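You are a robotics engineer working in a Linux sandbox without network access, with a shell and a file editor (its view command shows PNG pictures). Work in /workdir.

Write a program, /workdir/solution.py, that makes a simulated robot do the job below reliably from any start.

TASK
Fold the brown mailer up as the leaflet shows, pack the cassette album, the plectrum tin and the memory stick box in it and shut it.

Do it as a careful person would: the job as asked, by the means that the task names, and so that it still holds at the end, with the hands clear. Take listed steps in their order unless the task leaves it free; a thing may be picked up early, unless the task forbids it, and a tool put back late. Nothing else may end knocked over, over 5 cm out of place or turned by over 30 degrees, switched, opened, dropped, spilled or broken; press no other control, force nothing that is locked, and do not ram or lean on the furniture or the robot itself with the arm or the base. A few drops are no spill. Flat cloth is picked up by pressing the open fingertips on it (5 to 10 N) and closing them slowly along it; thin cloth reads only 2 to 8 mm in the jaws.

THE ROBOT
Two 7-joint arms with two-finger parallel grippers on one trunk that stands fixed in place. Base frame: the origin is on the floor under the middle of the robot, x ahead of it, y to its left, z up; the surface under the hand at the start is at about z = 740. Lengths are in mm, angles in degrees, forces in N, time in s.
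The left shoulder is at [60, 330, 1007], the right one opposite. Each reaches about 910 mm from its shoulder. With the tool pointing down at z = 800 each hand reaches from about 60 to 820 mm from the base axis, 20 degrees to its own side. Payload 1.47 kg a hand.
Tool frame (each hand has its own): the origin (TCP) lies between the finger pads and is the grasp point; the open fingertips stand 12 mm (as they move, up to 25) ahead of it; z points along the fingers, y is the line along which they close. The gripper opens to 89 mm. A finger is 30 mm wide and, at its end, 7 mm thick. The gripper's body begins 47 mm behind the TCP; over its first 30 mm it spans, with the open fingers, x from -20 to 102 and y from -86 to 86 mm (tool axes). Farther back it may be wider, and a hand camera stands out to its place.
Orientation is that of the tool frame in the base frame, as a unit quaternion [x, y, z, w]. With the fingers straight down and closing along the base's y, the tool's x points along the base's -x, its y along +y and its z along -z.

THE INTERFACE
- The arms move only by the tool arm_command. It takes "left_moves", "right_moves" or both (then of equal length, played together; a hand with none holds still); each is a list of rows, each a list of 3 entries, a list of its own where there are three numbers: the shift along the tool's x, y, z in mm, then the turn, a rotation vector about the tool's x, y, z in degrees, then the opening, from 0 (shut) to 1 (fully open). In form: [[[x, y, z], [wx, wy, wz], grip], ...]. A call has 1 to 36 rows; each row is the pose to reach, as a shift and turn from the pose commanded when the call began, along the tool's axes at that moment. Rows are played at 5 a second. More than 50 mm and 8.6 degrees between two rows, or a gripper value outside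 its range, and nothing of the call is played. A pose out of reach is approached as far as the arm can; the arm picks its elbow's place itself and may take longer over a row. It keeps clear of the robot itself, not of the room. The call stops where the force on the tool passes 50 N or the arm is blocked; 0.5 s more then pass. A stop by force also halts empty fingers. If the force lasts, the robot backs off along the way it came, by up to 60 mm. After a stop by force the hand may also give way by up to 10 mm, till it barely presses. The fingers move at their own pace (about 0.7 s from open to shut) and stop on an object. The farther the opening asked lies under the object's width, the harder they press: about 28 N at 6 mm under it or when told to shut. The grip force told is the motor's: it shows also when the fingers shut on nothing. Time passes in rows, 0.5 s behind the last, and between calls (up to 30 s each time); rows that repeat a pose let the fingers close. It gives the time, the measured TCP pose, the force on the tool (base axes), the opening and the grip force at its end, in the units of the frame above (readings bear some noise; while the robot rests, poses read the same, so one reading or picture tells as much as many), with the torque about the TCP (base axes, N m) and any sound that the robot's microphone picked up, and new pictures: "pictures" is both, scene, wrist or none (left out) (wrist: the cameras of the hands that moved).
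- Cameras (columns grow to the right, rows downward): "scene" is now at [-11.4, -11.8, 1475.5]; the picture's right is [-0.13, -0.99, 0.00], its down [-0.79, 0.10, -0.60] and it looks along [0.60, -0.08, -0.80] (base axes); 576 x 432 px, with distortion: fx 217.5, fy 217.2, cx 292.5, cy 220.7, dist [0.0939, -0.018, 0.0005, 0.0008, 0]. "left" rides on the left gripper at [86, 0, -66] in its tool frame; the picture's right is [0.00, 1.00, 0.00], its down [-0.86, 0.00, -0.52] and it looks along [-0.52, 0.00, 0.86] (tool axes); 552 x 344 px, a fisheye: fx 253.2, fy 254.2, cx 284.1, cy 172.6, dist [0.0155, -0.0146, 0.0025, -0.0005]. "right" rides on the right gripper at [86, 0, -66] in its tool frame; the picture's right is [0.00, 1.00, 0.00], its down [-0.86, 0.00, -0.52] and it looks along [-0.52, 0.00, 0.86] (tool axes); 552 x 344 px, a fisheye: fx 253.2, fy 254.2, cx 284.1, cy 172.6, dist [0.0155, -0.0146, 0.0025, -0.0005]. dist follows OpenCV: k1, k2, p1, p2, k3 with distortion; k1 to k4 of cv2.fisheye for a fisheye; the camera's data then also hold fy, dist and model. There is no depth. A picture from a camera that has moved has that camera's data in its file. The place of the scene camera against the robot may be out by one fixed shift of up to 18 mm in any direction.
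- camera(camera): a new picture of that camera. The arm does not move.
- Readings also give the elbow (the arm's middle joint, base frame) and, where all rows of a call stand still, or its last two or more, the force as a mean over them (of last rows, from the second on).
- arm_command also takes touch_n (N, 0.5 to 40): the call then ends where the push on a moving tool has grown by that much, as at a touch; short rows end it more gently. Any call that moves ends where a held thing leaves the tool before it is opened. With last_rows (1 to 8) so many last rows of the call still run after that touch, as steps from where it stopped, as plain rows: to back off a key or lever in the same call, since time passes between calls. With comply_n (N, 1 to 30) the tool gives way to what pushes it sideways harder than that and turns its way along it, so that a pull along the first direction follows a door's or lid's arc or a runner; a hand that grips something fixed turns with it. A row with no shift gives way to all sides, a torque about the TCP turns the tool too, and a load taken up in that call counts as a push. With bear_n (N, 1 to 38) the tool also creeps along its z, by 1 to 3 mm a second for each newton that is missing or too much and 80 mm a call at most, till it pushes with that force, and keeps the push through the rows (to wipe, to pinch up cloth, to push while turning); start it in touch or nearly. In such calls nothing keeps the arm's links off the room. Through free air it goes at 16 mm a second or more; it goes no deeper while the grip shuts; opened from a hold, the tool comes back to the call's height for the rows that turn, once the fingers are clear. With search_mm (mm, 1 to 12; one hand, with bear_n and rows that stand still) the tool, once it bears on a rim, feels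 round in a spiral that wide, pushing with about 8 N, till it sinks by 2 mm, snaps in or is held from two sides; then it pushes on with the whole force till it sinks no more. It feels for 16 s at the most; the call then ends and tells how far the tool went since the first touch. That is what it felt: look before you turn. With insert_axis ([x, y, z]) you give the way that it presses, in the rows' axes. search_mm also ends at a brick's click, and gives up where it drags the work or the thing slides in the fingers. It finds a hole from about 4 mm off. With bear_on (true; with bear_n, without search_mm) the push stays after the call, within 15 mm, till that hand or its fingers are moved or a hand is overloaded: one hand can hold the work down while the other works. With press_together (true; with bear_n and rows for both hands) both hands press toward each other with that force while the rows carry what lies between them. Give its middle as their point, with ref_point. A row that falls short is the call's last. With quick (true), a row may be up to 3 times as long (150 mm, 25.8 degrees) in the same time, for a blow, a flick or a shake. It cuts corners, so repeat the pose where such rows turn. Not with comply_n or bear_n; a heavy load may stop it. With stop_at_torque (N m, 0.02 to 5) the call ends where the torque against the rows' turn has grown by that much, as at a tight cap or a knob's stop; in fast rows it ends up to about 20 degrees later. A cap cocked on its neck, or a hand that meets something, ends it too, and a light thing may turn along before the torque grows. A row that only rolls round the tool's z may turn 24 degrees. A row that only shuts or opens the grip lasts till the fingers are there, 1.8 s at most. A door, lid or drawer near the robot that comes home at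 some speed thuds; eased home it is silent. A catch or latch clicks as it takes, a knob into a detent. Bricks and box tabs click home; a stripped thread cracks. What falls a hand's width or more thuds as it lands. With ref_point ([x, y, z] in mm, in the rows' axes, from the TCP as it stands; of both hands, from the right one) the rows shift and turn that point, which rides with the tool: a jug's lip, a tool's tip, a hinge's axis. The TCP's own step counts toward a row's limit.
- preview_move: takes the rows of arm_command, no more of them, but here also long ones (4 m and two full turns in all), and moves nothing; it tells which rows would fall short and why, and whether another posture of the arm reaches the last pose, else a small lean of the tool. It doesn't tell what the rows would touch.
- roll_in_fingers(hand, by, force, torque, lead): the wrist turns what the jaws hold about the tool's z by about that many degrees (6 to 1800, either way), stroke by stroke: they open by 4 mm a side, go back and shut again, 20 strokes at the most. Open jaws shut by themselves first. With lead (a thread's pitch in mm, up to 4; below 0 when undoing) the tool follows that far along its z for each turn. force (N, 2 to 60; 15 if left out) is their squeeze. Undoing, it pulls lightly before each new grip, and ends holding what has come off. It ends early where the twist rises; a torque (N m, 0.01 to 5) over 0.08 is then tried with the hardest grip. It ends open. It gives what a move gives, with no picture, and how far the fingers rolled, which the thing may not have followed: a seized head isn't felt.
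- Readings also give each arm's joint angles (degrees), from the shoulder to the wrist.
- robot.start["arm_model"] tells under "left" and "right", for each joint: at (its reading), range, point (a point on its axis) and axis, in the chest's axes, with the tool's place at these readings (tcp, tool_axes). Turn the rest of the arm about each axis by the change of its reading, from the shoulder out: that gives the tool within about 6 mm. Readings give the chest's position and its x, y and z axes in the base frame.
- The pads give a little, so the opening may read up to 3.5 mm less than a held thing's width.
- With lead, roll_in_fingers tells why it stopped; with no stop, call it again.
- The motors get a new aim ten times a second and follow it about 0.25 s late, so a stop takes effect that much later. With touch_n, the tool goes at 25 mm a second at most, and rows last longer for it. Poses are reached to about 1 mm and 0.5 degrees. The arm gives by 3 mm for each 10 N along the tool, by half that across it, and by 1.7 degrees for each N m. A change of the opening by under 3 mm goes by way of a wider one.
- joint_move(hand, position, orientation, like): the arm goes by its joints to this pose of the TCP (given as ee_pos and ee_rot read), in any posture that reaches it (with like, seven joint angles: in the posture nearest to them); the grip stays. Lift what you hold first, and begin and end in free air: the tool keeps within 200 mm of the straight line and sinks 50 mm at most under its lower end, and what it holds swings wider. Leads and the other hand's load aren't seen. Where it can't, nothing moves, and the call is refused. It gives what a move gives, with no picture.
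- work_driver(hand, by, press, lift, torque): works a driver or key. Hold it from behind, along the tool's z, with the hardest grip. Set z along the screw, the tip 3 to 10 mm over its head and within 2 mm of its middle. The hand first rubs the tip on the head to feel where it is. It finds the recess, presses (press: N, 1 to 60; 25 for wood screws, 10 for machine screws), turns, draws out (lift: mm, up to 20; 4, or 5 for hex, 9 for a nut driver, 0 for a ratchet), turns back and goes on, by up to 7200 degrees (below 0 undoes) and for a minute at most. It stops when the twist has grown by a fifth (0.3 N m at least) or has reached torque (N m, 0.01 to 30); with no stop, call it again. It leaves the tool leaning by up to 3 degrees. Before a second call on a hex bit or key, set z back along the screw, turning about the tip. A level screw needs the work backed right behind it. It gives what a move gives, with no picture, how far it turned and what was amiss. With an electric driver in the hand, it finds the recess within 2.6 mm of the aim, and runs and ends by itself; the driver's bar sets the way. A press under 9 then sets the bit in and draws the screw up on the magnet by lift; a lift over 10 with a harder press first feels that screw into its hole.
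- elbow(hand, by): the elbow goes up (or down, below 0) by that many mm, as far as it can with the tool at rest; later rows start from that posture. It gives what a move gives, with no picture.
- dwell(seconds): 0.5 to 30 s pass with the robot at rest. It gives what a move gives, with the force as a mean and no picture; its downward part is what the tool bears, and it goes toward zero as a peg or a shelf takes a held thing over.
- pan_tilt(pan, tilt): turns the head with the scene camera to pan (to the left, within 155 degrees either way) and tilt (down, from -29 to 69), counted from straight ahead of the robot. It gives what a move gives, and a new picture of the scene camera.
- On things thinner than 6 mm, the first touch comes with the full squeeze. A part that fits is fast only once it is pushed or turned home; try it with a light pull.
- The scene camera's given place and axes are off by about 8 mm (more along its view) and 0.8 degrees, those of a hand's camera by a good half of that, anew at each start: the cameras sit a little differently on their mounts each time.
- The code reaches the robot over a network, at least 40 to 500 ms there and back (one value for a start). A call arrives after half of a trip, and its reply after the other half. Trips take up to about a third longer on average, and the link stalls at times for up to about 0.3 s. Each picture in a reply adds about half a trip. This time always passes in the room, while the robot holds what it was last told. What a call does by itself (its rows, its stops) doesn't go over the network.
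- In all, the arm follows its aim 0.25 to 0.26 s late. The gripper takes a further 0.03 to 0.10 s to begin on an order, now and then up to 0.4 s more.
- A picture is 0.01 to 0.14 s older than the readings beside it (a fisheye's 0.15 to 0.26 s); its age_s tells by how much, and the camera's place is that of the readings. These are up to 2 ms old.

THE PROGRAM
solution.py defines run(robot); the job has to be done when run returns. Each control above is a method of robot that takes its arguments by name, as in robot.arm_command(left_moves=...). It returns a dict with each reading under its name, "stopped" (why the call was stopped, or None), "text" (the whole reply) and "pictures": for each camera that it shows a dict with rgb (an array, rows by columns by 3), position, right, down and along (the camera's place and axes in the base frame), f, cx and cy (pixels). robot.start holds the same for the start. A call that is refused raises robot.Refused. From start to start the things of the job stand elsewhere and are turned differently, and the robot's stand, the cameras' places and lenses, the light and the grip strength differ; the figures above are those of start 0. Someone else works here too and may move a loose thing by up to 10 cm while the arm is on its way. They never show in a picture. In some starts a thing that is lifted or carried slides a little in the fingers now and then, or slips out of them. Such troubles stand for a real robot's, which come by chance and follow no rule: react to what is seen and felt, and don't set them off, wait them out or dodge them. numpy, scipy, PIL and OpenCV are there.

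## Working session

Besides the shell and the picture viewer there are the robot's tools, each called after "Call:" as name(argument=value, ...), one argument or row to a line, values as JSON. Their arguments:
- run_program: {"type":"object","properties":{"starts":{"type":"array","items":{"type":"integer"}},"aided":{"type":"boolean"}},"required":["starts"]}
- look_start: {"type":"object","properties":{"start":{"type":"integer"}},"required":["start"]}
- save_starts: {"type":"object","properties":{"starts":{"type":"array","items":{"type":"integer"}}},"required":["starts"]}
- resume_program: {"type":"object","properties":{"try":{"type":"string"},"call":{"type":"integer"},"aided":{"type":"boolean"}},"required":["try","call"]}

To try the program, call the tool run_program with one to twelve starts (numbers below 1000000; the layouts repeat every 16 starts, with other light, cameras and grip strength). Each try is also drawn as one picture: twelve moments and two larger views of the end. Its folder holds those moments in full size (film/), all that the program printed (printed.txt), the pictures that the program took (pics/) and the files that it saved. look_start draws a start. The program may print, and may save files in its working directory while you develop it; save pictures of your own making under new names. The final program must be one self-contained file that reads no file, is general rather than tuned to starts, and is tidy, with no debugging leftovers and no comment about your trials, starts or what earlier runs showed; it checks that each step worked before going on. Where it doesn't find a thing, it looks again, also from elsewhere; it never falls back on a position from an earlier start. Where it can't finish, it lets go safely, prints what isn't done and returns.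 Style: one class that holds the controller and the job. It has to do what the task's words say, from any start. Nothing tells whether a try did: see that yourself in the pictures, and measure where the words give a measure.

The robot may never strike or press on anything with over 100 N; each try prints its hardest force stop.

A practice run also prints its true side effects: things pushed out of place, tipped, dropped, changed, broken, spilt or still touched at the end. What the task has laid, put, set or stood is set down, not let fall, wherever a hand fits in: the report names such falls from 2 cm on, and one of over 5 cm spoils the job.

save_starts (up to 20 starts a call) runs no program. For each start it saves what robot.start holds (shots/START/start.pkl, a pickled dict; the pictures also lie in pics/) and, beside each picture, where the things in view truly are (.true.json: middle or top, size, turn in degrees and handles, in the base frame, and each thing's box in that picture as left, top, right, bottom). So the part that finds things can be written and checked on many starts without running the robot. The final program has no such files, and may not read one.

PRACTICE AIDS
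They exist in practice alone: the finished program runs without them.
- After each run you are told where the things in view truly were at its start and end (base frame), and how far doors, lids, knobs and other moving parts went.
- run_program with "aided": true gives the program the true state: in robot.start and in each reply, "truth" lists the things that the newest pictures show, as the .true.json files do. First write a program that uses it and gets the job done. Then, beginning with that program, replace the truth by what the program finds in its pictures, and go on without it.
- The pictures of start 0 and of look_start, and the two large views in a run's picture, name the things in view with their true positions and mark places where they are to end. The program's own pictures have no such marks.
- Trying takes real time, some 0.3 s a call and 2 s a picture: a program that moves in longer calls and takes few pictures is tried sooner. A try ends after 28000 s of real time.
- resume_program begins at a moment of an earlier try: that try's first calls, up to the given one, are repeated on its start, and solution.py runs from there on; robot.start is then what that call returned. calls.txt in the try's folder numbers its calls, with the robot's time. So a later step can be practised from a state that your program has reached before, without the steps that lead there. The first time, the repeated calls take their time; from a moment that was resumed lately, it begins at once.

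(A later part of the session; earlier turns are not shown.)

View /workdir/v/a.png

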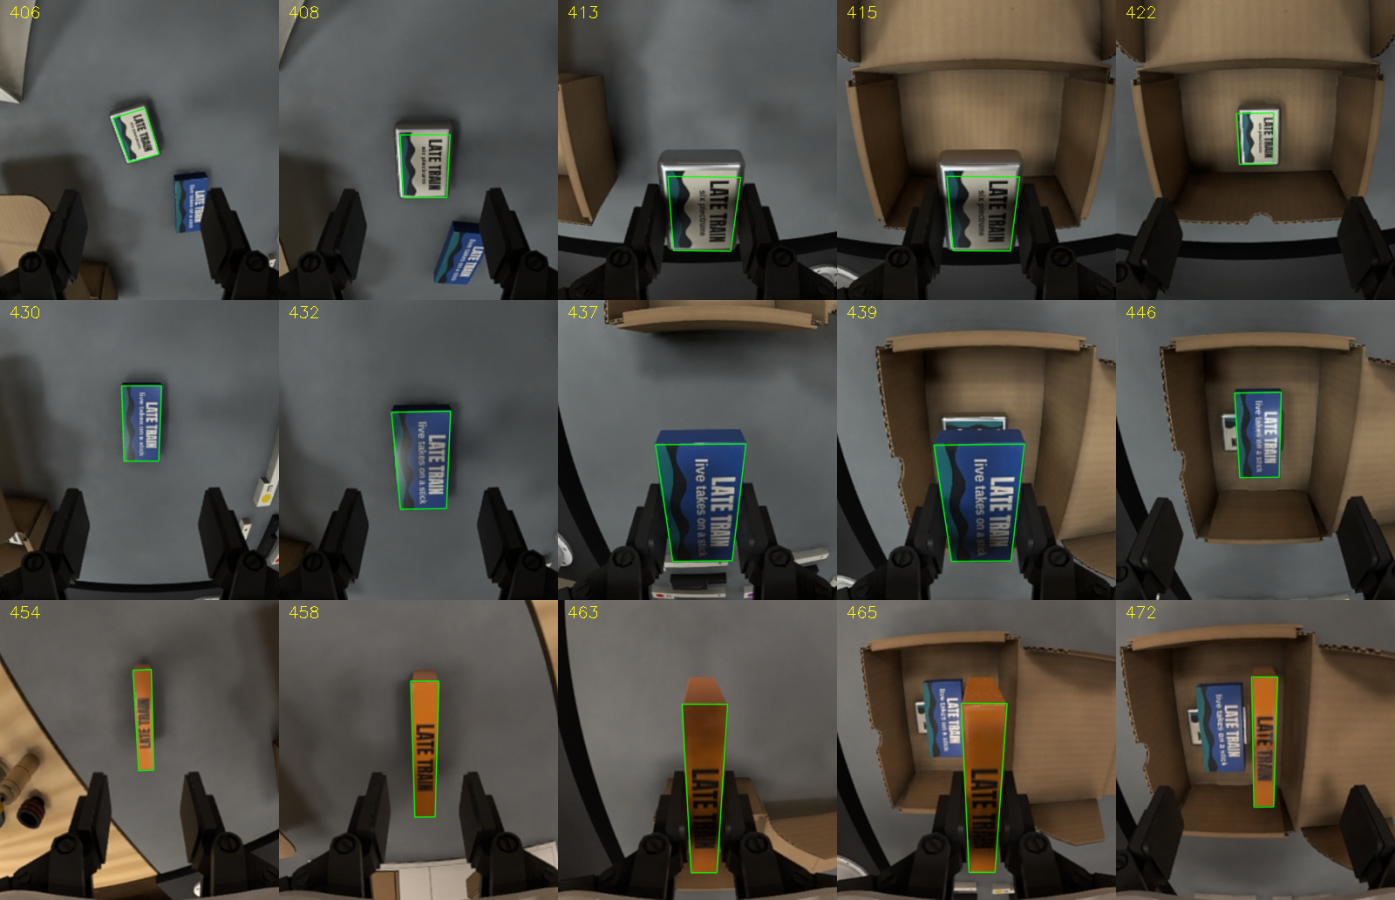

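```bash
cd /workdir && ls && wc -l src/*.py && cat mk.sh && cat src/head.py src/arm.py
```

```text
__pycache__
cam.py
clear.py
d1.py
d2.py
d3.py
g.py
kin.py
lib.py
mk.sh
mock.py
model.py
o1.py
o10.py
o11.py
o12.py
o13.py
o2.py
o3.py
o4.py
o5.py
o6.py
o7.py
o8.py
o9.py
off.py
old
ops.py
pics
r2.py
reach.py
runs
shots
solution.py
src
start0
tools_view.py
v
x0.py
x1.py
x2.py
x3.py
x4.py
x5.py
x6.py
x7.py
x8.py
  255 src/arm.py
   95 src/dev.py
  132 src/head.py
  254 src/job.py
   80 src/lid.py
   66 src/optics.py
  133 src/pack.py
  127 src/place.py
  163 src/see.py
   67 src/things.py
 1372 total
#!/bin/sh
cat src/head.py src/optics.py src/arm.py src/see.py src/place.py src/job.py src/things.py src/pack.py src/lid.py src/dev.py "$@" > solution.py; python3 -m py_compile solution.py
"""Folds the brown mailer, packs the three things in it and shuts it.

Most places are given in the mailer's own frame: the origin lies on the table
under the middle of the base panel, u runs to the right, v toward the lid and
w up. Lengths are in mm, angles in degrees, forces in N.
"""
from collections import defaultdict, namedtuple
from functools import partial
from itertools import product

import cv2
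import numpy as np
from scipy.ndimage import binary_dilation
from scipy.optimize import least_squares
from scipy.spatial import cKDTree
from scipy.spatial.transform import Rotation

U, V, W = np.eye(3)
HAND = {1: 'right', -1: 'left'}          # the hand that works on each side
SIDE = {'right': 1, 'left': -1}
OPEN = 89.0                              # widest opening of the jaws
CLEAR = 210.0                            # fingertip height for travel
CARD = 3.0                               # thickness of the card
MID = CARD / 2                           # the creases lie in its middle
WALL = 75.0                              # height of the walls
HALF_DEPTH = 56.5                        # creases of the front and back wall
CELL = 4.0                               # size of a cell in maps of the table
MAP = np.moveaxis(np.mgrid[100:1000:CELL, -700:700:CELL], 0, -1)
MOUNT_ERROR = {'scene': [15] * 3 + [1] * 3, 'left': [5] * 3 + [0.5] * 3, 'right': [5] * 3 + [0.5] * 3}
SET_TIME = 5.0                           # a crease held this long keeps more of its fold
Mishap = RuntimeError
SURE = 0.28                              # the least quality of a thing's outline that is believed
DARK = 3.9                               # log brightness under which the grippers lie

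# A way in which a thing rests: its size, its printed top face, its place in the
# box (u, v, turn, w), how far back it may reach there, and the leans of the hand.
Stance = namedtuple('Stance', 'colour size face berth rear leans')
THINGS = {
    'plectrum tin': [Stance('white', (62, 42, 16), (53, 35), (0, -11, 90, 3), 24, (8, 20))],
    'memory stick box': [Stance('blue', (85, 40, 16), (84, 39), (0, -4, 0, 19), 24, (4, 15))],
    'cassette album': [Stance('orange', (109, 17, 69), (109, 17), (0, 35, 0, 3), 53, (4, 16, 28)),
                       Stance('orange', (109, 69, 17), (109, 69), (0, 0, 0, 35), 53, (4, 15))]}


def sin(degrees):
    return np.sin(np.radians(degrees))


def cos(degrees):
    return np.cos(np.radians(degrees))


def unit(vector):
    vector = np.asarray(vector, float)
    return vector / np.linalg.norm(vector)


def rot(axis, degrees):
    return Rotation.from_rotvec(unit(axis) * np.radians(degrees)).as_matrix()


def pose(position, rotation):
    matrix = np.eye(4)
    matrix[:3, :3], matrix[:3, 3] = rotation, position
    return matrix


def apply(matrix, points):
    return np.asarray(points, float) @ matrix[:3, :3].T + matrix[:3, 3]


def tool(camera, toward=U, lean=0.0):
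    """Tool axes: fingers down, wrist leaning one way, hand camera on one side."""
    z = -sin(lean) * unit(toward) - cos(lean) * W
    x = unit(camera - z * (z @ camera))
    return np.column_stack([x, np.cross(z, x), z])


def ahead(opening):
    """How far the fingertips stand ahead of the TCP."""
    return np.sqrt(55 ** 2 - (opening / 2 - 9) ** 2) - 29.9


def crease(point, axis, degrees):
    turn, point = rot(axis, degrees), np.array([*point, MID])
    return pose(point - turn @ point, turn)


def panels(folds):
    """Each panel's placement and flat outline for a dict of fold angles."""
    def angle(name):
        return folds.get(name, 0.0)

    def mirrored(points, s, f=1):
        return [(s * u, f * v) for u, v in points]

    def strip(half, near, far):
        return [(-half, near), (half, near), (half, far), (-half, far)]

    ear = [(85, 60), (133, 60), (137, 64), (137, 114), (112, 128), (85, 130)]
    wing = [(77, 133), (97, 138), (118, 150), (133, 165), (144.5, 181), (144.5, 211), (77, 234)]
    flap = [(73.5, 241.5), (73.5, 290), (67, 305), (52, 311.5)]
    found = {'base': (np.eye(4), strip(88, -HALF_DEPTH, HALF_DEPTH))}
    for f, wall in ((-1, 'front'), (1, 'back')):
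        place = crease((0, f * HALF_DEPTH), f * U, angle(wall))
        found[wall] = place, strip(85, f * HALF_DEPTH, f * (HALF_DEPTH + WALL))
        for s, side in HAND.items():
            name = f'{side} {wall} ear'
            found[name] = place @ crease((s * 85, 0), -s * V, angle(name)), mirrored(ear, s, f)
    lid = found['back'][0] @ crease((0, 131.5), U, angle('lid'))
    found['lid'] = lid, strip(77, 131.5, 241.5)
    found['flap'] = lid @ crease((0, 241.5), U, angle('flap')), flap + mirrored(flap[::-1], -1)
    for s, side in HAND.items():
        roll = angle(f'{side} roll') / 2
        outer = crease((s * 88.2, 0), -s * V, angle(f'{side} outer'))
        top = outer @ crease((s * 163.3, 0), -s * V, roll)
        found[f'{side} wing'] = (lid @ crease((s * 77, 0), -s * V, angle(f'{side} wing')),
                                 mirrored(wing, s))
        found[f'{side} outer'] = outer, mirrored([(88, -58), (163.3, -58), (163.3, 58), (88, 58)], s)
        found[f'{side} top'] = top, mirrored([(163.3, -54), (170.1, -54), (170.1, 54), (163.3, 54)], s)
        found[f'{side} inner'] = (top @ crease((s * 170.1, 0), -s * V, roll),
                                  mirrored([(170.1, -54), (244, -51), (244, 51), (170.1, 54)], s))
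    return found


def against(folds, name, u, v, axes, gap=0.0):
    """Where the shut fingertips stand to touch a panel's outer face at (u, v)."""
    place = panels(folds)[name][0]
    normal = -place[:3, 2]
    x, y, z = np.abs(axes.T @ normal)
    return apply(place, [u, v, 0]) + normal * (15 * x + max(4 * y, 7 * y - 2 * z) + gap)


class MailerJob:
    """The controller of both arms, the seeing and the steps of the job."""

    def __init__(self, robot):
        self.robot = robot
        self.last = robot.start
        self.model = robot.start['arm_model']
        self.chest = pose(robot.start['chest position'], np.array(robot.start['chest axes']).T)
        self.aim = {hand: self.measured(hand) for hand in SIDE}
        self.grip = {hand: OPEN for hand in SIDE}
        self.frame = level(380, 0, -90, 740)     # the mailer's frame in the base frame
        self.mounts = {camera: np.zeros(6) for camera in MOUNT_ERROR}
        self.folds = defaultdict(float)                  # fold angles as last seen
        self.holding = set()             # the hands that press on the mailer
        self.seated = set()              # the sides whose tabs have clicked home
        self.clicks = 0                  # clicks heard so far

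    # ------------------------------------------------------------ kinematics

    def shoulder(self, hand):
        return apply(self.chest, self.model[hand]['point'][0])

    def homeward(self, hand, point):
        """The level way from a point of the mailer's frame to a hand's shoulder, in the mailer's axes."""
        return (apply(np.linalg.inv(self.frame), self.shoulder(hand)) - point) * [1, 1, 0]

    def forward(self, hand, joints):
        """The TCP's pose and the joints' places and axes."""
        model, chain, points, axes = self.model[hand], self.chest, [], []
        directions = np.array([unit(axis) for axis in model['axis']])
        turns = Rotation.from_rotvec(directions * np.radians(joints - model['at'])[:, None])
        for point, axis, turn in zip(np.array(model['point']), directions, turns.as_matrix()):
            points.append(apply(chain, point))
            axes.append(chain[:3, :3] @ axis)
            chain = chain @ pose(point - turn @ point, turn)
        return chain @ pose(model['tcp'], np.array(model['tool_axes']).T), np.array(points), np.array(axes)

    def inverse(self, hand, goal, joints):
        """Joint angles for a pose, elbow up, and by how much they miss it."""
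        low, high = np.array(self.model[hand]['range']).T
        joints = np.array(joints, float)
        for count in range(60):
            tcp, points, axes = self.forward(hand, joints)
            error = np.r_[(goal[:3, 3] - tcp[:3, 3]) / 300,
                          Rotation.from_matrix(goal[:3, :3] @ tcp[:3, :3].T).as_rotvec()]
            jacobian = np.vstack([np.cross(axes, tcp[:3, 3] - points).T / 300, axes.T])
            solver = jacobian.T @ np.linalg.inv(jacobian @ jacobian.T + 1e-3 * np.eye(6))
            upright = np.zeros(7)
            upright[2] = -0.15 * np.radians(joints[2]) * (count < 35)
            step = np.degrees(solver @ (error - jacobian @ upright) + upright)
            step *= min(1, 20 / (np.abs(step).max() + 1e-9))
            joints = np.clip(joints + step, low + 4, high - 4)
            if np.abs(step).max() < 0.02:
                break
        return joints, 300 * np.linalg.norm(error)

    def posture(self, hand, goal):
        """The plainest posture that reaches a pose, and by how much it misses."""
        wrist = goal[:3, 3] - 240 * goal[:3, 2] - self.shoulder(hand)
        heading = -SIDE[hand] * np.degrees(np.arctan2(wrist[1], wrist[0]))
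        tried = [self.inverse(hand, goal, [-heading, 0, 0, 90, 0, bend, roll])
                 for bend in (80, 20) for roll in (0, 110, -110)]

        def cost(solution):
            q, miss = solution
            return 50 * miss + abs(q[2]) + 0.5 * abs(q[4]) + 0.2 * abs(q[6]) + max(0, 20 - q[5])
        return min(tried, key=cost)

    # ---------------------------------------------------------------- motion

    def measured(self, hand):
        return pose(self.last[f'{hand}_ee_pos'], Rotation.from_quat(self.last[f'{hand}_ee_rot']).as_matrix())

    def force(self, hand):
        """Force on the tool, in the mailer's axes."""
        return self.frame[:3, :3].T @ self.last.get(f'{hand}_mean force', self.last[f'{hand}_force'])

    def fingertip(self, hand):
        """Where the fingertips are, in the mailer's frame."""
        reach = ahead(max(0.0, self.last[f'{hand}_opening']))
        return apply(np.linalg.inv(self.frame) @ self.measured(hand), reach * W)

    def at(self, point, axes, opening=0.0):
        """The TCP pose that puts the fingertips at a point of the mailer's frame."""
        return self.frame @ pose(np.asarray(point, float) - ahead(opening) * axes[:, 2], axes)

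    def shifted(self, hand, shift):
        goal = self.aim[hand].copy()
        goal[:3, 3] += self.frame[:3, :3] @ shift
        return goal

    def call(self, control, **arguments):
        """Uses a control of the robot; tells whether it was stopped."""
        try:
            self.last = control(**arguments)
        except self.robot.Refused as refusal:
            raise Mishap(f'a move was refused: {refusal}') from None
        self.clicks += sum(line.count('click') for line in self.last['text'].splitlines() if line.startswith('heard'))
        if self.last['stopped']:
            self.aim = {hand: self.measured(hand) for hand in SIDE}
        return bool(self.last['stopped'])

    def move_both(self, paths, step=30, turn=7, rest=0, openings=None, **options):
        """Takes each hand along straight lines through its list of poses.

        An opening is one value for a hand's whole path or one for each pose.
        """
        rows = {hand: [] for hand in paths}
        start = {hand: self.aim[hand] for hand in paths}
        grips = {hand: np.broadcast_to((openings or {}).get(hand, self.grip[hand]), len(paths[hand]))
                 for hand in paths}
        for index, goals in enumerate(zip(*paths.values())):
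            changes = {hand: (goal[:3, 3] - start[hand][:3, 3],
                              Rotation.from_matrix(start[hand][:3, :3].T @ goal[:3, :3]).as_rotvec())
                       for hand, goal in zip(paths, goals)}
            count = max(max(np.linalg.norm(shift) / step, np.degrees(np.linalg.norm(twist)) / turn, 1)
                        for shift, twist in changes.values())
            for hand, (shift, twist) in changes.items():
                for part in np.linspace(0, 1, int(np.ceil(count)) + 1)[1:]:
                    turned = start[hand][:3, :3] @ Rotation.from_rotvec(part * twist).as_matrix()
                    rows[hand].append((pose(start[hand][:3, 3] + part * shift, turned), grips[hand][index]))
                start[hand] = rows[hand][-1][0]
        for listed in rows.values():
            listed += listed[-1:] * rest
        for first in range(0, max(map(len, rows.values())), 36):
            moves = {}
            for hand, listed in rows.items():
                steps = [(np.linalg.inv(self.aim[hand]) @ goal, grip) for goal, grip in listed[first:first + 36]]
                moves[f'{hand}_moves'] = [
                    [each[:3, 3].tolist(), Rotation.from_matrix(each[:3, :3]).as_rotvec(degrees=True).tolist(),
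                     float(grip / OPEN)] for each, grip in steps]
                self.aim[hand], self.grip[hand] = listed[first:first + 36][-1]
            if self.call(self.robot.arm_command, **moves, **options):
                if 'touch_n' in options or 'held thing left' in self.last['stopped']:
                    return True
                raise Mishap(f"an arm was stopped: {self.last['stopped']}")
        return False

    def move(self, hand, poses, opening=None, **options):
        """Moves one hand; tells whether a touch or a slip ended the move."""
        return self.move_both({hand: poses}, openings=None if opening is None else {hand: opening}, **options)

    def set_jaws(self, hand, opening):
        if opening != self.grip[hand]:
            self.move(hand, [self.aim[hand]], opening, rest=2)

    def wait(self, seconds):
        self.call(self.robot.dwell, seconds=seconds)

    def lift(self, hand, height=CLEAR):
        rise = height - self.fingertip(hand)[2]
        if rise > 10:
            self.move(hand, [self.shifted(hand, min(rise, 20) * W), self.shifted(hand, rise * W)], step=40)

    def fly(self, hand, goal):
        """Goes through free air to a pose, in the plainest posture."""
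        joints, miss = self.posture(hand, goal)
        if miss > 3:
            raise Mishap(f'a place is out of the reach of the {hand} arm')
        if self.call(self.robot.joint_move, hand=hand, position=goal[:3, 3].tolist(), like=joints.tolist(),
                     orientation=Rotation.from_matrix(goal[:3, :3]).as_quat().tolist()):
            raise Mishap(f"an arm was stopped: {self.last['stopped']}")
        self.aim[hand] = goal

    def within_reach(self, hand, goal):
        """A pose in free air, drawn toward the shoulder as far as the arm's length asks."""
        wrist = goal[:3, 3] - 240 * goal[:3, 2] - self.shoulder(hand)
        excess = np.hypot(*wrist[:2]) - np.sqrt(660 ** 2 - wrist[2] ** 2)
        return pose(goal[:3, 3] - max(0, excess) * unit(wrist * [1, 1, 0]), goal[:3, :3])

    def approach(self, hand, point, axes, opening=0.0, height=CLEAR):
        """Up, across and down to a fingertip point."""
        self.lift(hand, height)
        self.fly(hand, self.at([*point[:2], max(height, point[2])], axes, opening))
        if point[2] < height - 70:
            self.move(hand, [self.at(point + 60 * W, axes, opening)], opening, rest=1)
        else:
            self.set_jaws(hand, opening)
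        self.move(hand, [self.at(point, axes, opening)], step=12)
        if np.linalg.norm(self.fingertip(hand) - point) > 8:
            self.aim[hand] = self.measured(hand)
            raise Mishap(f'the {hand} hand could not get to its place')

    def park(self, hand, out=250):
        """Takes a hand up to its own side, from where its camera sees the mailer."""
        s = SIDE[hand]
        goal = self.within_reach(hand, self.at([s * out, 10, 260], tool(s * U, s * U, 20)))
        if np.abs(self.aim[hand] - goal)[:3].dot([100, 100, 100, 1]).max() > 25:
            self.lift(hand)
            self.fly(hand, goal)

    def load(self, hand, wanted):
        """Shifts the aim of a hand in touch, step by step, until it bears the wanted force."""
        inward = self.homeward(hand, self.fingertip(hand))
        softness = min(0.7, 0.6 * (np.linalg.norm(inward) / 500) ** 2)
        inward = unit(inward)
        across = np.cross(W, inward)
        give = softness * (0.5 * np.outer(inward, inward) + 0.7 * np.outer(across, across) + 0.55 * np.outer(W, W)
                           - 0.24 * (np.outer(inward, W) + np.outer(W, inward)))
        for _ in range(6):
            missing = wanted - self.force(hand)
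            if np.linalg.norm(missing) < 2.5:
                break
            self.move(hand, [self.shifted(hand, -give @ missing)], step=2.5, rest=3)

    def hold_down(self, hand, point, axes, brace=(0, 0, 0), opening=0.0):
        """Presses the fingertips on a point of the card and leaves them there."""
        point = np.asarray(point, float) + (15 * abs(axes[2, 0]) + 5 * abs(axes[2, 1])) * W
        if hand in self.holding and np.linalg.norm(self.fingertip(hand) - point) < 12:
            if self.force(hand)[2] < 20:
                self.load(hand, 28 * W + brace)
            return
        if self.holding:
            self.let_go()
            self.look()
        self.park(HAND[-SIDE[hand]])
        self.approach(hand, point + 6 * W, axes, opening)
        if not self.move(hand, [self.shifted(hand, -14 * W)], step=1.5, touch_n=3):
            raise Mishap('the holding hand met nothing')
        self.holding.add(hand)
        self.load(hand, 28 * W + brace)
        self.look()
        if np.linalg.norm(self.fingertip(hand) - point) > 12:
            raise Mishap('the mailer was not where it had been seen')

    def let_go(self):
        """Eases the push of the holding hand off and lifts it."""
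        while self.holding:
            hand = self.holding.pop()
            self.move(hand, [self.measured(hand)], step=4)
            self.lift(hand)

    def withdraw(self):
        """Takes both hands off the work after a mishap."""
        for hand in sorted(SIDE, key=self.holding.__contains__):
            self.move(hand, [self.measured(hand)], step=4)
            if self.last[f'{hand}_opening'] > 1.5:
                self.set_jaws(hand, np.clip(self.last[f'{hand}_opening'] + 30, 40, OPEN))
            self.lift(hand)
        self.holding.clear()

    def achieve(self, what, step, ranges, done, tries=3):
        """Does a step and looks at the creases that it moves, until it has worked."""
        for _ in range(tries):
            if done():
                return
            try:
                step()
            except Mishap as mishap:
                print(f'{what}: {mishap}')
                self.withdraw()
            self.look(ranges)
        if not done():
            raise Mishap(f'{what} did not work')
```

```bash
cd /workdir && cat src/job.py
```

```text
    # --------------------------------------------------------------- folding

    def pry(self, hand, hinge, out, length, axes, angle=42):
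        """Raises a flat panel by pushing the fingertips against its free edge."""
        def edge(radius, slope):
            return self.at(hinge + out * (radius * cos(slope) + 15) + (radius * sin(slope) + 0.3) * W, axes)

        self.approach(hand, hinge + out * (length + 22) + 7 * W, axes)
        radius = length - 4
        self.move(hand, [edge(length + 6, -0.5), edge(length, -0.5), edge(radius, 0)], step=2, rest=4)
        for _ in range(3):
            missing = 10.5 - self.force(hand) @ out
            if missing < 1.2:
                break
            radius -= min(4.0, 0.7 * missing)
            self.move(hand, [edge(radius, 0)], step=2, rest=4)
        self.note('pry', radius - length, self.force(hand), self.fingertip(hand))
        self.move(hand, [edge(radius, slope) for slope in np.linspace(0, angle, 31)[1:]], rest=5)
        self.note('top', self.force(hand), self.fingertip(hand))
        self.move(hand, [self.shifted(hand, out * (length * (1 - cos(angle)) + 14))], step=8)

    def fold_over(self, hand, hinge, out, length, axes, start, peak, press=0):
        """Pushes a raised panel over to the peak angle, holds it there and lets it come back."""
        below = min(0.2 * length, max(3.0, length * sin(start)))

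        def beside(angle):
            height = max(1.0, length * sin(angle) + MID - below * (1 - angle / 600))
            return self.at(hinge + out * (length * cos(angle) + MID * sin(angle) + 14.5) + height * W, axes)

        def upon(angle, gap=0.0):
            along, normal = out * cos(angle) + W * sin(angle), out * sin(angle) - W * cos(angle)
            return self.at(hinge + MID * W + 0.8 * length * along + (MID + gap) * normal + 15 * out, axes)

        first = hinge + out * (length + 22) + 4 * W
        if np.linalg.norm(self.fingertip(hand) - first) > length:
            self.approach(hand, first, axes)
        else:
            self.move(hand, [self.at(first, axes)], step=12)
        self.move(hand, [beside(angle) for angle in np.linspace(8, 85, 12)]
                  + [upon(angle) for angle in np.linspace(95, peak, 9)], step=8, rest=4)
        if press:
            self.note('before', self.force(hand), self.fingertip(hand), look=True)
            self.load(hand, press * W)
        self.wait(SET_TIME)
        self.note('peak', self.force(hand), self.fingertip(hand), look=True)
        self.move(hand, [upon(angle, 2) for angle in np.linspace(peak, 78, 8)], step=12)
        self.lift(hand)

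    def fold_wing(self, s):
        hinge, held = np.array([77.0 * s, 194, 0]), np.array([-22 * s, 158, CARD])
        lean = np.clip((np.linalg.norm(self.homeward(HAND[s], hinge - 22 * s * U)) - 665) / 3, 0, 25)
        axes = tool(s * U, -V, lean)
        self.hold_down(HAND[-s], held, tool(V, self.homeward(HAND[-s], held), 28), -3 * s * U)
        hinge[2] += 7 * sin(lean)
        if self.folds[f'{HAND[s]} wing'] < 12:
            self.pry(HAND[s], hinge, s * U, 67.5, axes)
        self.fold_over(HAND[s], hinge, s * U, 67.5, axes, 17, 164)

    def pry_front(self):
        self.hold_down('left', [0, 5, CARD], tool(V, V / 3 - U, 28), 4 * V)
        self.pry('right', np.array([20, -HALF_DEPTH, 0]), -V, WALL, tool(V))

    def swing_back(self, s, peak, end):
        """Pinches a wing, which keeps the lid level, and swings the back wall forward by it."""
        def pinch(back, lid):
            place = panels({'back': back, 'lid': lid})['lid'][0]
            return self.at(apply(place, [77 * s, 158, CARD + 1]), place[:3, :3] @ tool(V), 3)

        def swing(first, last):
            return [pinch(angle, -min(angle, 137)) for angle in np.linspace(first, last, 2 + int(abs(last - first) / 6))]

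        hand, back, lid = HAND[s], self.folds['back'], self.folds['lid']
        place = panels(self.folds)['lid'][0]
        self.approach(hand, apply(place, [75 * s, 158, 55]), place[:3, :3] @ tool(V), 40)
        self.move(hand, [pinch(back, lid)], step=6, rest=2)
        self.set_jaws(hand, 0)
        if self.last[f'{hand}_opening'] < 1.5:
            raise Mishap('the fingers missed the wing')
        self.move(hand, [pinch(back, angle) for angle in np.linspace(lid, -back, 5)] + swing(back, peak), rest=2)
        self.wait(SET_TIME)
        self.note('peak', self.force(hand), self.fingertip(hand))
        self.move(hand, swing(peak, end), rest=4)
        self.load(hand, W)
        self.set_jaws(hand, 40)

    def raise_back(self):
        s = min(HAND, key=lambda s: np.linalg.norm(self.homeward(HAND[s], [77 * s, 158, 0])))
        held = np.array([-40 * s, -37, CARD])
        self.hold_down(HAND[-s], held, tool(-s * U, self.homeward(HAND[-s], held), 28))
        self.swing_back(s, 163, 92)
        self.folds.update(back=78, lid=-86)

    def hold_side(self, s):
        """Holds the mailer by a flat side wall, with the fingers apart so that it cannot turn."""
        self.hold_down(HAND[s], [140 * s, 0, CARD], tool(s * U, s * U, 25), opening=76)

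    def hold_base(self, s):
        self.hold_down(HAND[s], [25 * s, -5, CARD], tool(V, s * U - 0.4 * V, 13), 2 * s * U)

    def raise_front(self):
        self.hold_side(-1)
        self.fold_over('right', np.array([-30, -HALF_DEPTH, 0]), -V, WALL, tool(V), 17, 152, 14)
        self.folds['front'] = 86

    def tuck_ear(self, s, f):
        """Sweeps the ear of a standing wall round into the box.

        The push begins low down: a higher one would tip the wall and wedge the ear.
        """
        hand, wall = HAND[s], 'back' if f > 0 else 'front'
        name, (top, lean) = f'{hand} {wall} ear', (18, 35) if f > 0 else (31, 14)
        axes = tool(V, s * U, lean)

        def touching(angle, gap=0.0):
            height = np.interp(angle, [45, 85], [6.5 + 7 * sin(lean), top])
            if angle < 0:
                return np.array([s * (125 + 0.3 * angle), f * (HALF_DEPTH + 16.5 - 52 * sin(angle)), height + 1])
            return against({wall: self.folds[wall], name: angle}, name, s * np.interp(angle, [45, 85], [125, 121]),
                           f * (HALF_DEPTH + height), axes, gap)

        self.hold_side(-s)
        start, peak = min(self.folds[name] - 20, 20), 146 if self.folds[name] < 30 else 155
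        self.approach(hand, touching(max(start, -70)) + 4 * f * V, axes)
        self.move(hand, [self.at(touching(angle), axes) for angle in np.arange(peak, start, -10)[::-1]],
                  step=10, rest=2)
        self.wait(SET_TIME)
        self.note('peak', self.force(hand), self.force(HAND[-s]), self.last[f'{HAND[-s]}_opening'])
        self.move(hand, [self.at(touching(angle, 1), axes) for angle in np.linspace(peak, 85, 7)[1:]], step=12)

    def straighten_front(self):
        """Nudges the front wall upright again; its crease then keeps it there."""
        axes = tool(V, -U, 10)
        self.hold_side(1)
        self.approach('left', np.array([-65, -HALF_DEPTH - 48, 50]), axes)
        self.move('left', [self.at([-65, -HALF_DEPTH - 12, 50], axes)], step=6, rest=3)
        self.move('left', [self.shifted('left', -15 * V)], step=6)

    def straighten_back(self):
        self.hold_side(1)
        self.swing_back(-1, 102, 94)

    def hold_for_side(self, s, lifting):
        """Holds the mailer from the far side: by the finished wall, else by the base or the flat wall."""
        if self.rolled(-s):
            self.hold_down(HAND[-s], [-85 * s, -10, WALL + CARD], tool(-s * U, -s * U, 25))
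        elif lifting:
            self.hold_base(-s)
        else:
            self.hold_side(-s)

    def rolled(self, s):
        return s in self.seated and self.folds[f'{HAND[s]} outer'] > 82

    def pry_side(self, s):
        self.hold_for_side(s, lifting=True)
        self.pry(HAND[s], np.array([166.7 * s, 0, 0]), s * U, 77.3, tool(s * U), 55)

    def roll_side(self, s):
        """Stands a side wall up, rolls its inner wall over the ears and pinches it home."""
        hand = HAND[s]

        def touching(outer, roll, along, opening, lean):
            place = panels({f'{hand} outer': outer, f'{hand} roll': roll})[f'{hand} inner'][0]
            slope = outer + roll
            axes = rot(U, np.interp(slope, [90, 170], [0, 20])) @ tool(V, s * U, lean)
            if slope < 90:
                point = apply(place, [244 * s, -10, 0]) - (74 - along) * W
                point[2] = max(point[2], 4)
            else:
                point = apply(place, [(170 + along) * s, -10, 0])
            point[2] += 15 * axes[2, 0] * np.interp(slope, [180, 250], [1, 0])
            back = np.interp(slope, [130, 180, 200], [5, 3, 0])
            outward = axes[:, 1] * np.sign(s * axes[0, 1])
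            return self.at(point + (back + opening / 2) * outward, axes, opening)

        def play(keys, count, **options):
            keys = np.array(keys, float)
            rows = np.column_stack([np.interp(np.linspace(0, len(keys) - 1, count), range(len(keys)), column)
                                    for column in keys.T])
            rows[:, 3] = 4 * np.round(rows[:, 3] / 4)
            return self.move(hand, [touching(*row) for row in rows], rows[:, 3], step=12, **options)

        self.hold_for_side(s, lifting=False)
        self.approach(hand, np.array([260 * s, -10, 5]), tool(V, s * U, 20))
        play([(0, 10, 44, 0, 20), (0, 26, 44, 0, 20), (12, 39, 44, 0, 20), (30, 46, 46, 0, 20), (45, 48, 50, 0, 20)], 16)
        play([(45, 48, 50, 0, 20), (70, 52, 52, 16, 12), (91, 58, 52, 36, 5), (91, 74, 51, 52, 0), (91, 89, 50, 64, 0)], 24)
        for first in (0, 60, 75):
            keys = [(90, 90 + down, 50, 12 - down / 30 + 50 * cos(down), 0) for down in range(first, 91, 15)]
            if not play(keys, 3 * len(keys), rest=3):
                break
        self.note('d', self.force(hand), self.force(HAND[-s]), self.last[f'{hand}_opening'], self.last[f'{hand}_grasp_force'], look=True)
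        if self.seat_tabs(hand):
            self.seated.add(s)
        self.folds.update({f'{hand} outer': 90, f'{hand} roll': 180})

    def seat_tabs(self, hand):
        """With a rolled wall between the jaws, presses its top with the palm until both tabs click."""
        heard = self.clicks

        def seated():
            return self.clicks >= heard + 2 or self.fingertip(hand)[2] < 16.3

        self.move(hand, [self.shifted(hand, -6 * W)], step=2, rest=4)
        for _ in range(3):
            for push in (28, 37, 43):
                if not seated():
                    self.load(hand, push * W)
                    self.note('load', self.force(hand), self.fingertip(hand))
            if not seated():
                self.set_jaws(hand, 0)
                self.set_jaws(hand, 16)
                self.move(hand, [self.shifted(hand, W / 2)], rest=8)
                self.note('again', self.force(hand), self.fingertip(hand), self.clicks, look=True)
            done = seated()
            self.move(hand, [pose(self.measured(hand)[:3, 3] + W, self.aim[hand][:3, :3])], step=5)
            if done:
                break
            self.move(hand, [self.aim[hand]], 8, rest=5)
        self.set_jaws(hand, 44)
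        return done

    def fold_box(self):
        """Folds the flat blank into an open box."""
        def stands(name, least):
            return lambda: self.folds[name] >= least

        ears = {wall: {f'{hand} {wall} ear': (-45, 10) for hand in SIDE} for wall in ('front', 'back')}
        for s, hand in HAND.items():
            name = f'{hand} wing'
            self.achieve(f'folding the {name}', partial(self.fold_wing, s), {name: (0, 130)}, stands(name, 78))
        self.achieve('lifting the front wall', self.pry_front, {'front': (0, 50)}, stands('front', 9))
        self.achieve('raising the back wall', self.raise_back,
                     {'back': (0, 110), 'lid': (-120, 30), 'flap': (-25, 25), **ears['back']},
                     lambda: self.folds['back'] > 62 and self.folds['lid'] < -62)
        self.achieve('raising the front wall', self.raise_front, {'front': (0, 115), **ears['front']},
                     stands('front', 70))
        for s, hand in HAND.items():
            for f, wall in ((-1, 'front'), (1, 'back')):
                name = f'{hand} {wall} ear'
                self.achieve(f'turning the {name} in', partial(self.tuck_ear, s, f),
                             {wall: (55, 105), name: (-45, 125)}, stands(name, 62))
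        if self.folds['front'] < 84:
            self.straighten_front()
            self.look({'front': (55, 110)})
        if self.folds['back'] < 81:
            self.straighten_back()
            self.look({'back': (55, 110), 'lid': (-115, -55)})
        for s in (-1, 1):
            outer, roll = f'{HAND[s]} outer', f'{HAND[s]} roll'
            self.achieve(f'lifting the {HAND[s]} wall', partial(self.pry_side, s), {roll: (0, 70)}, stands(roll, 14))
            self.achieve(f'rolling the {HAND[s]} wall', partial(self.roll_side, s),
                         {outer: (0, 100), 'back': (70, 100), 'front': (70, 100)},
                         partial(self.rolled, s), 1)
```

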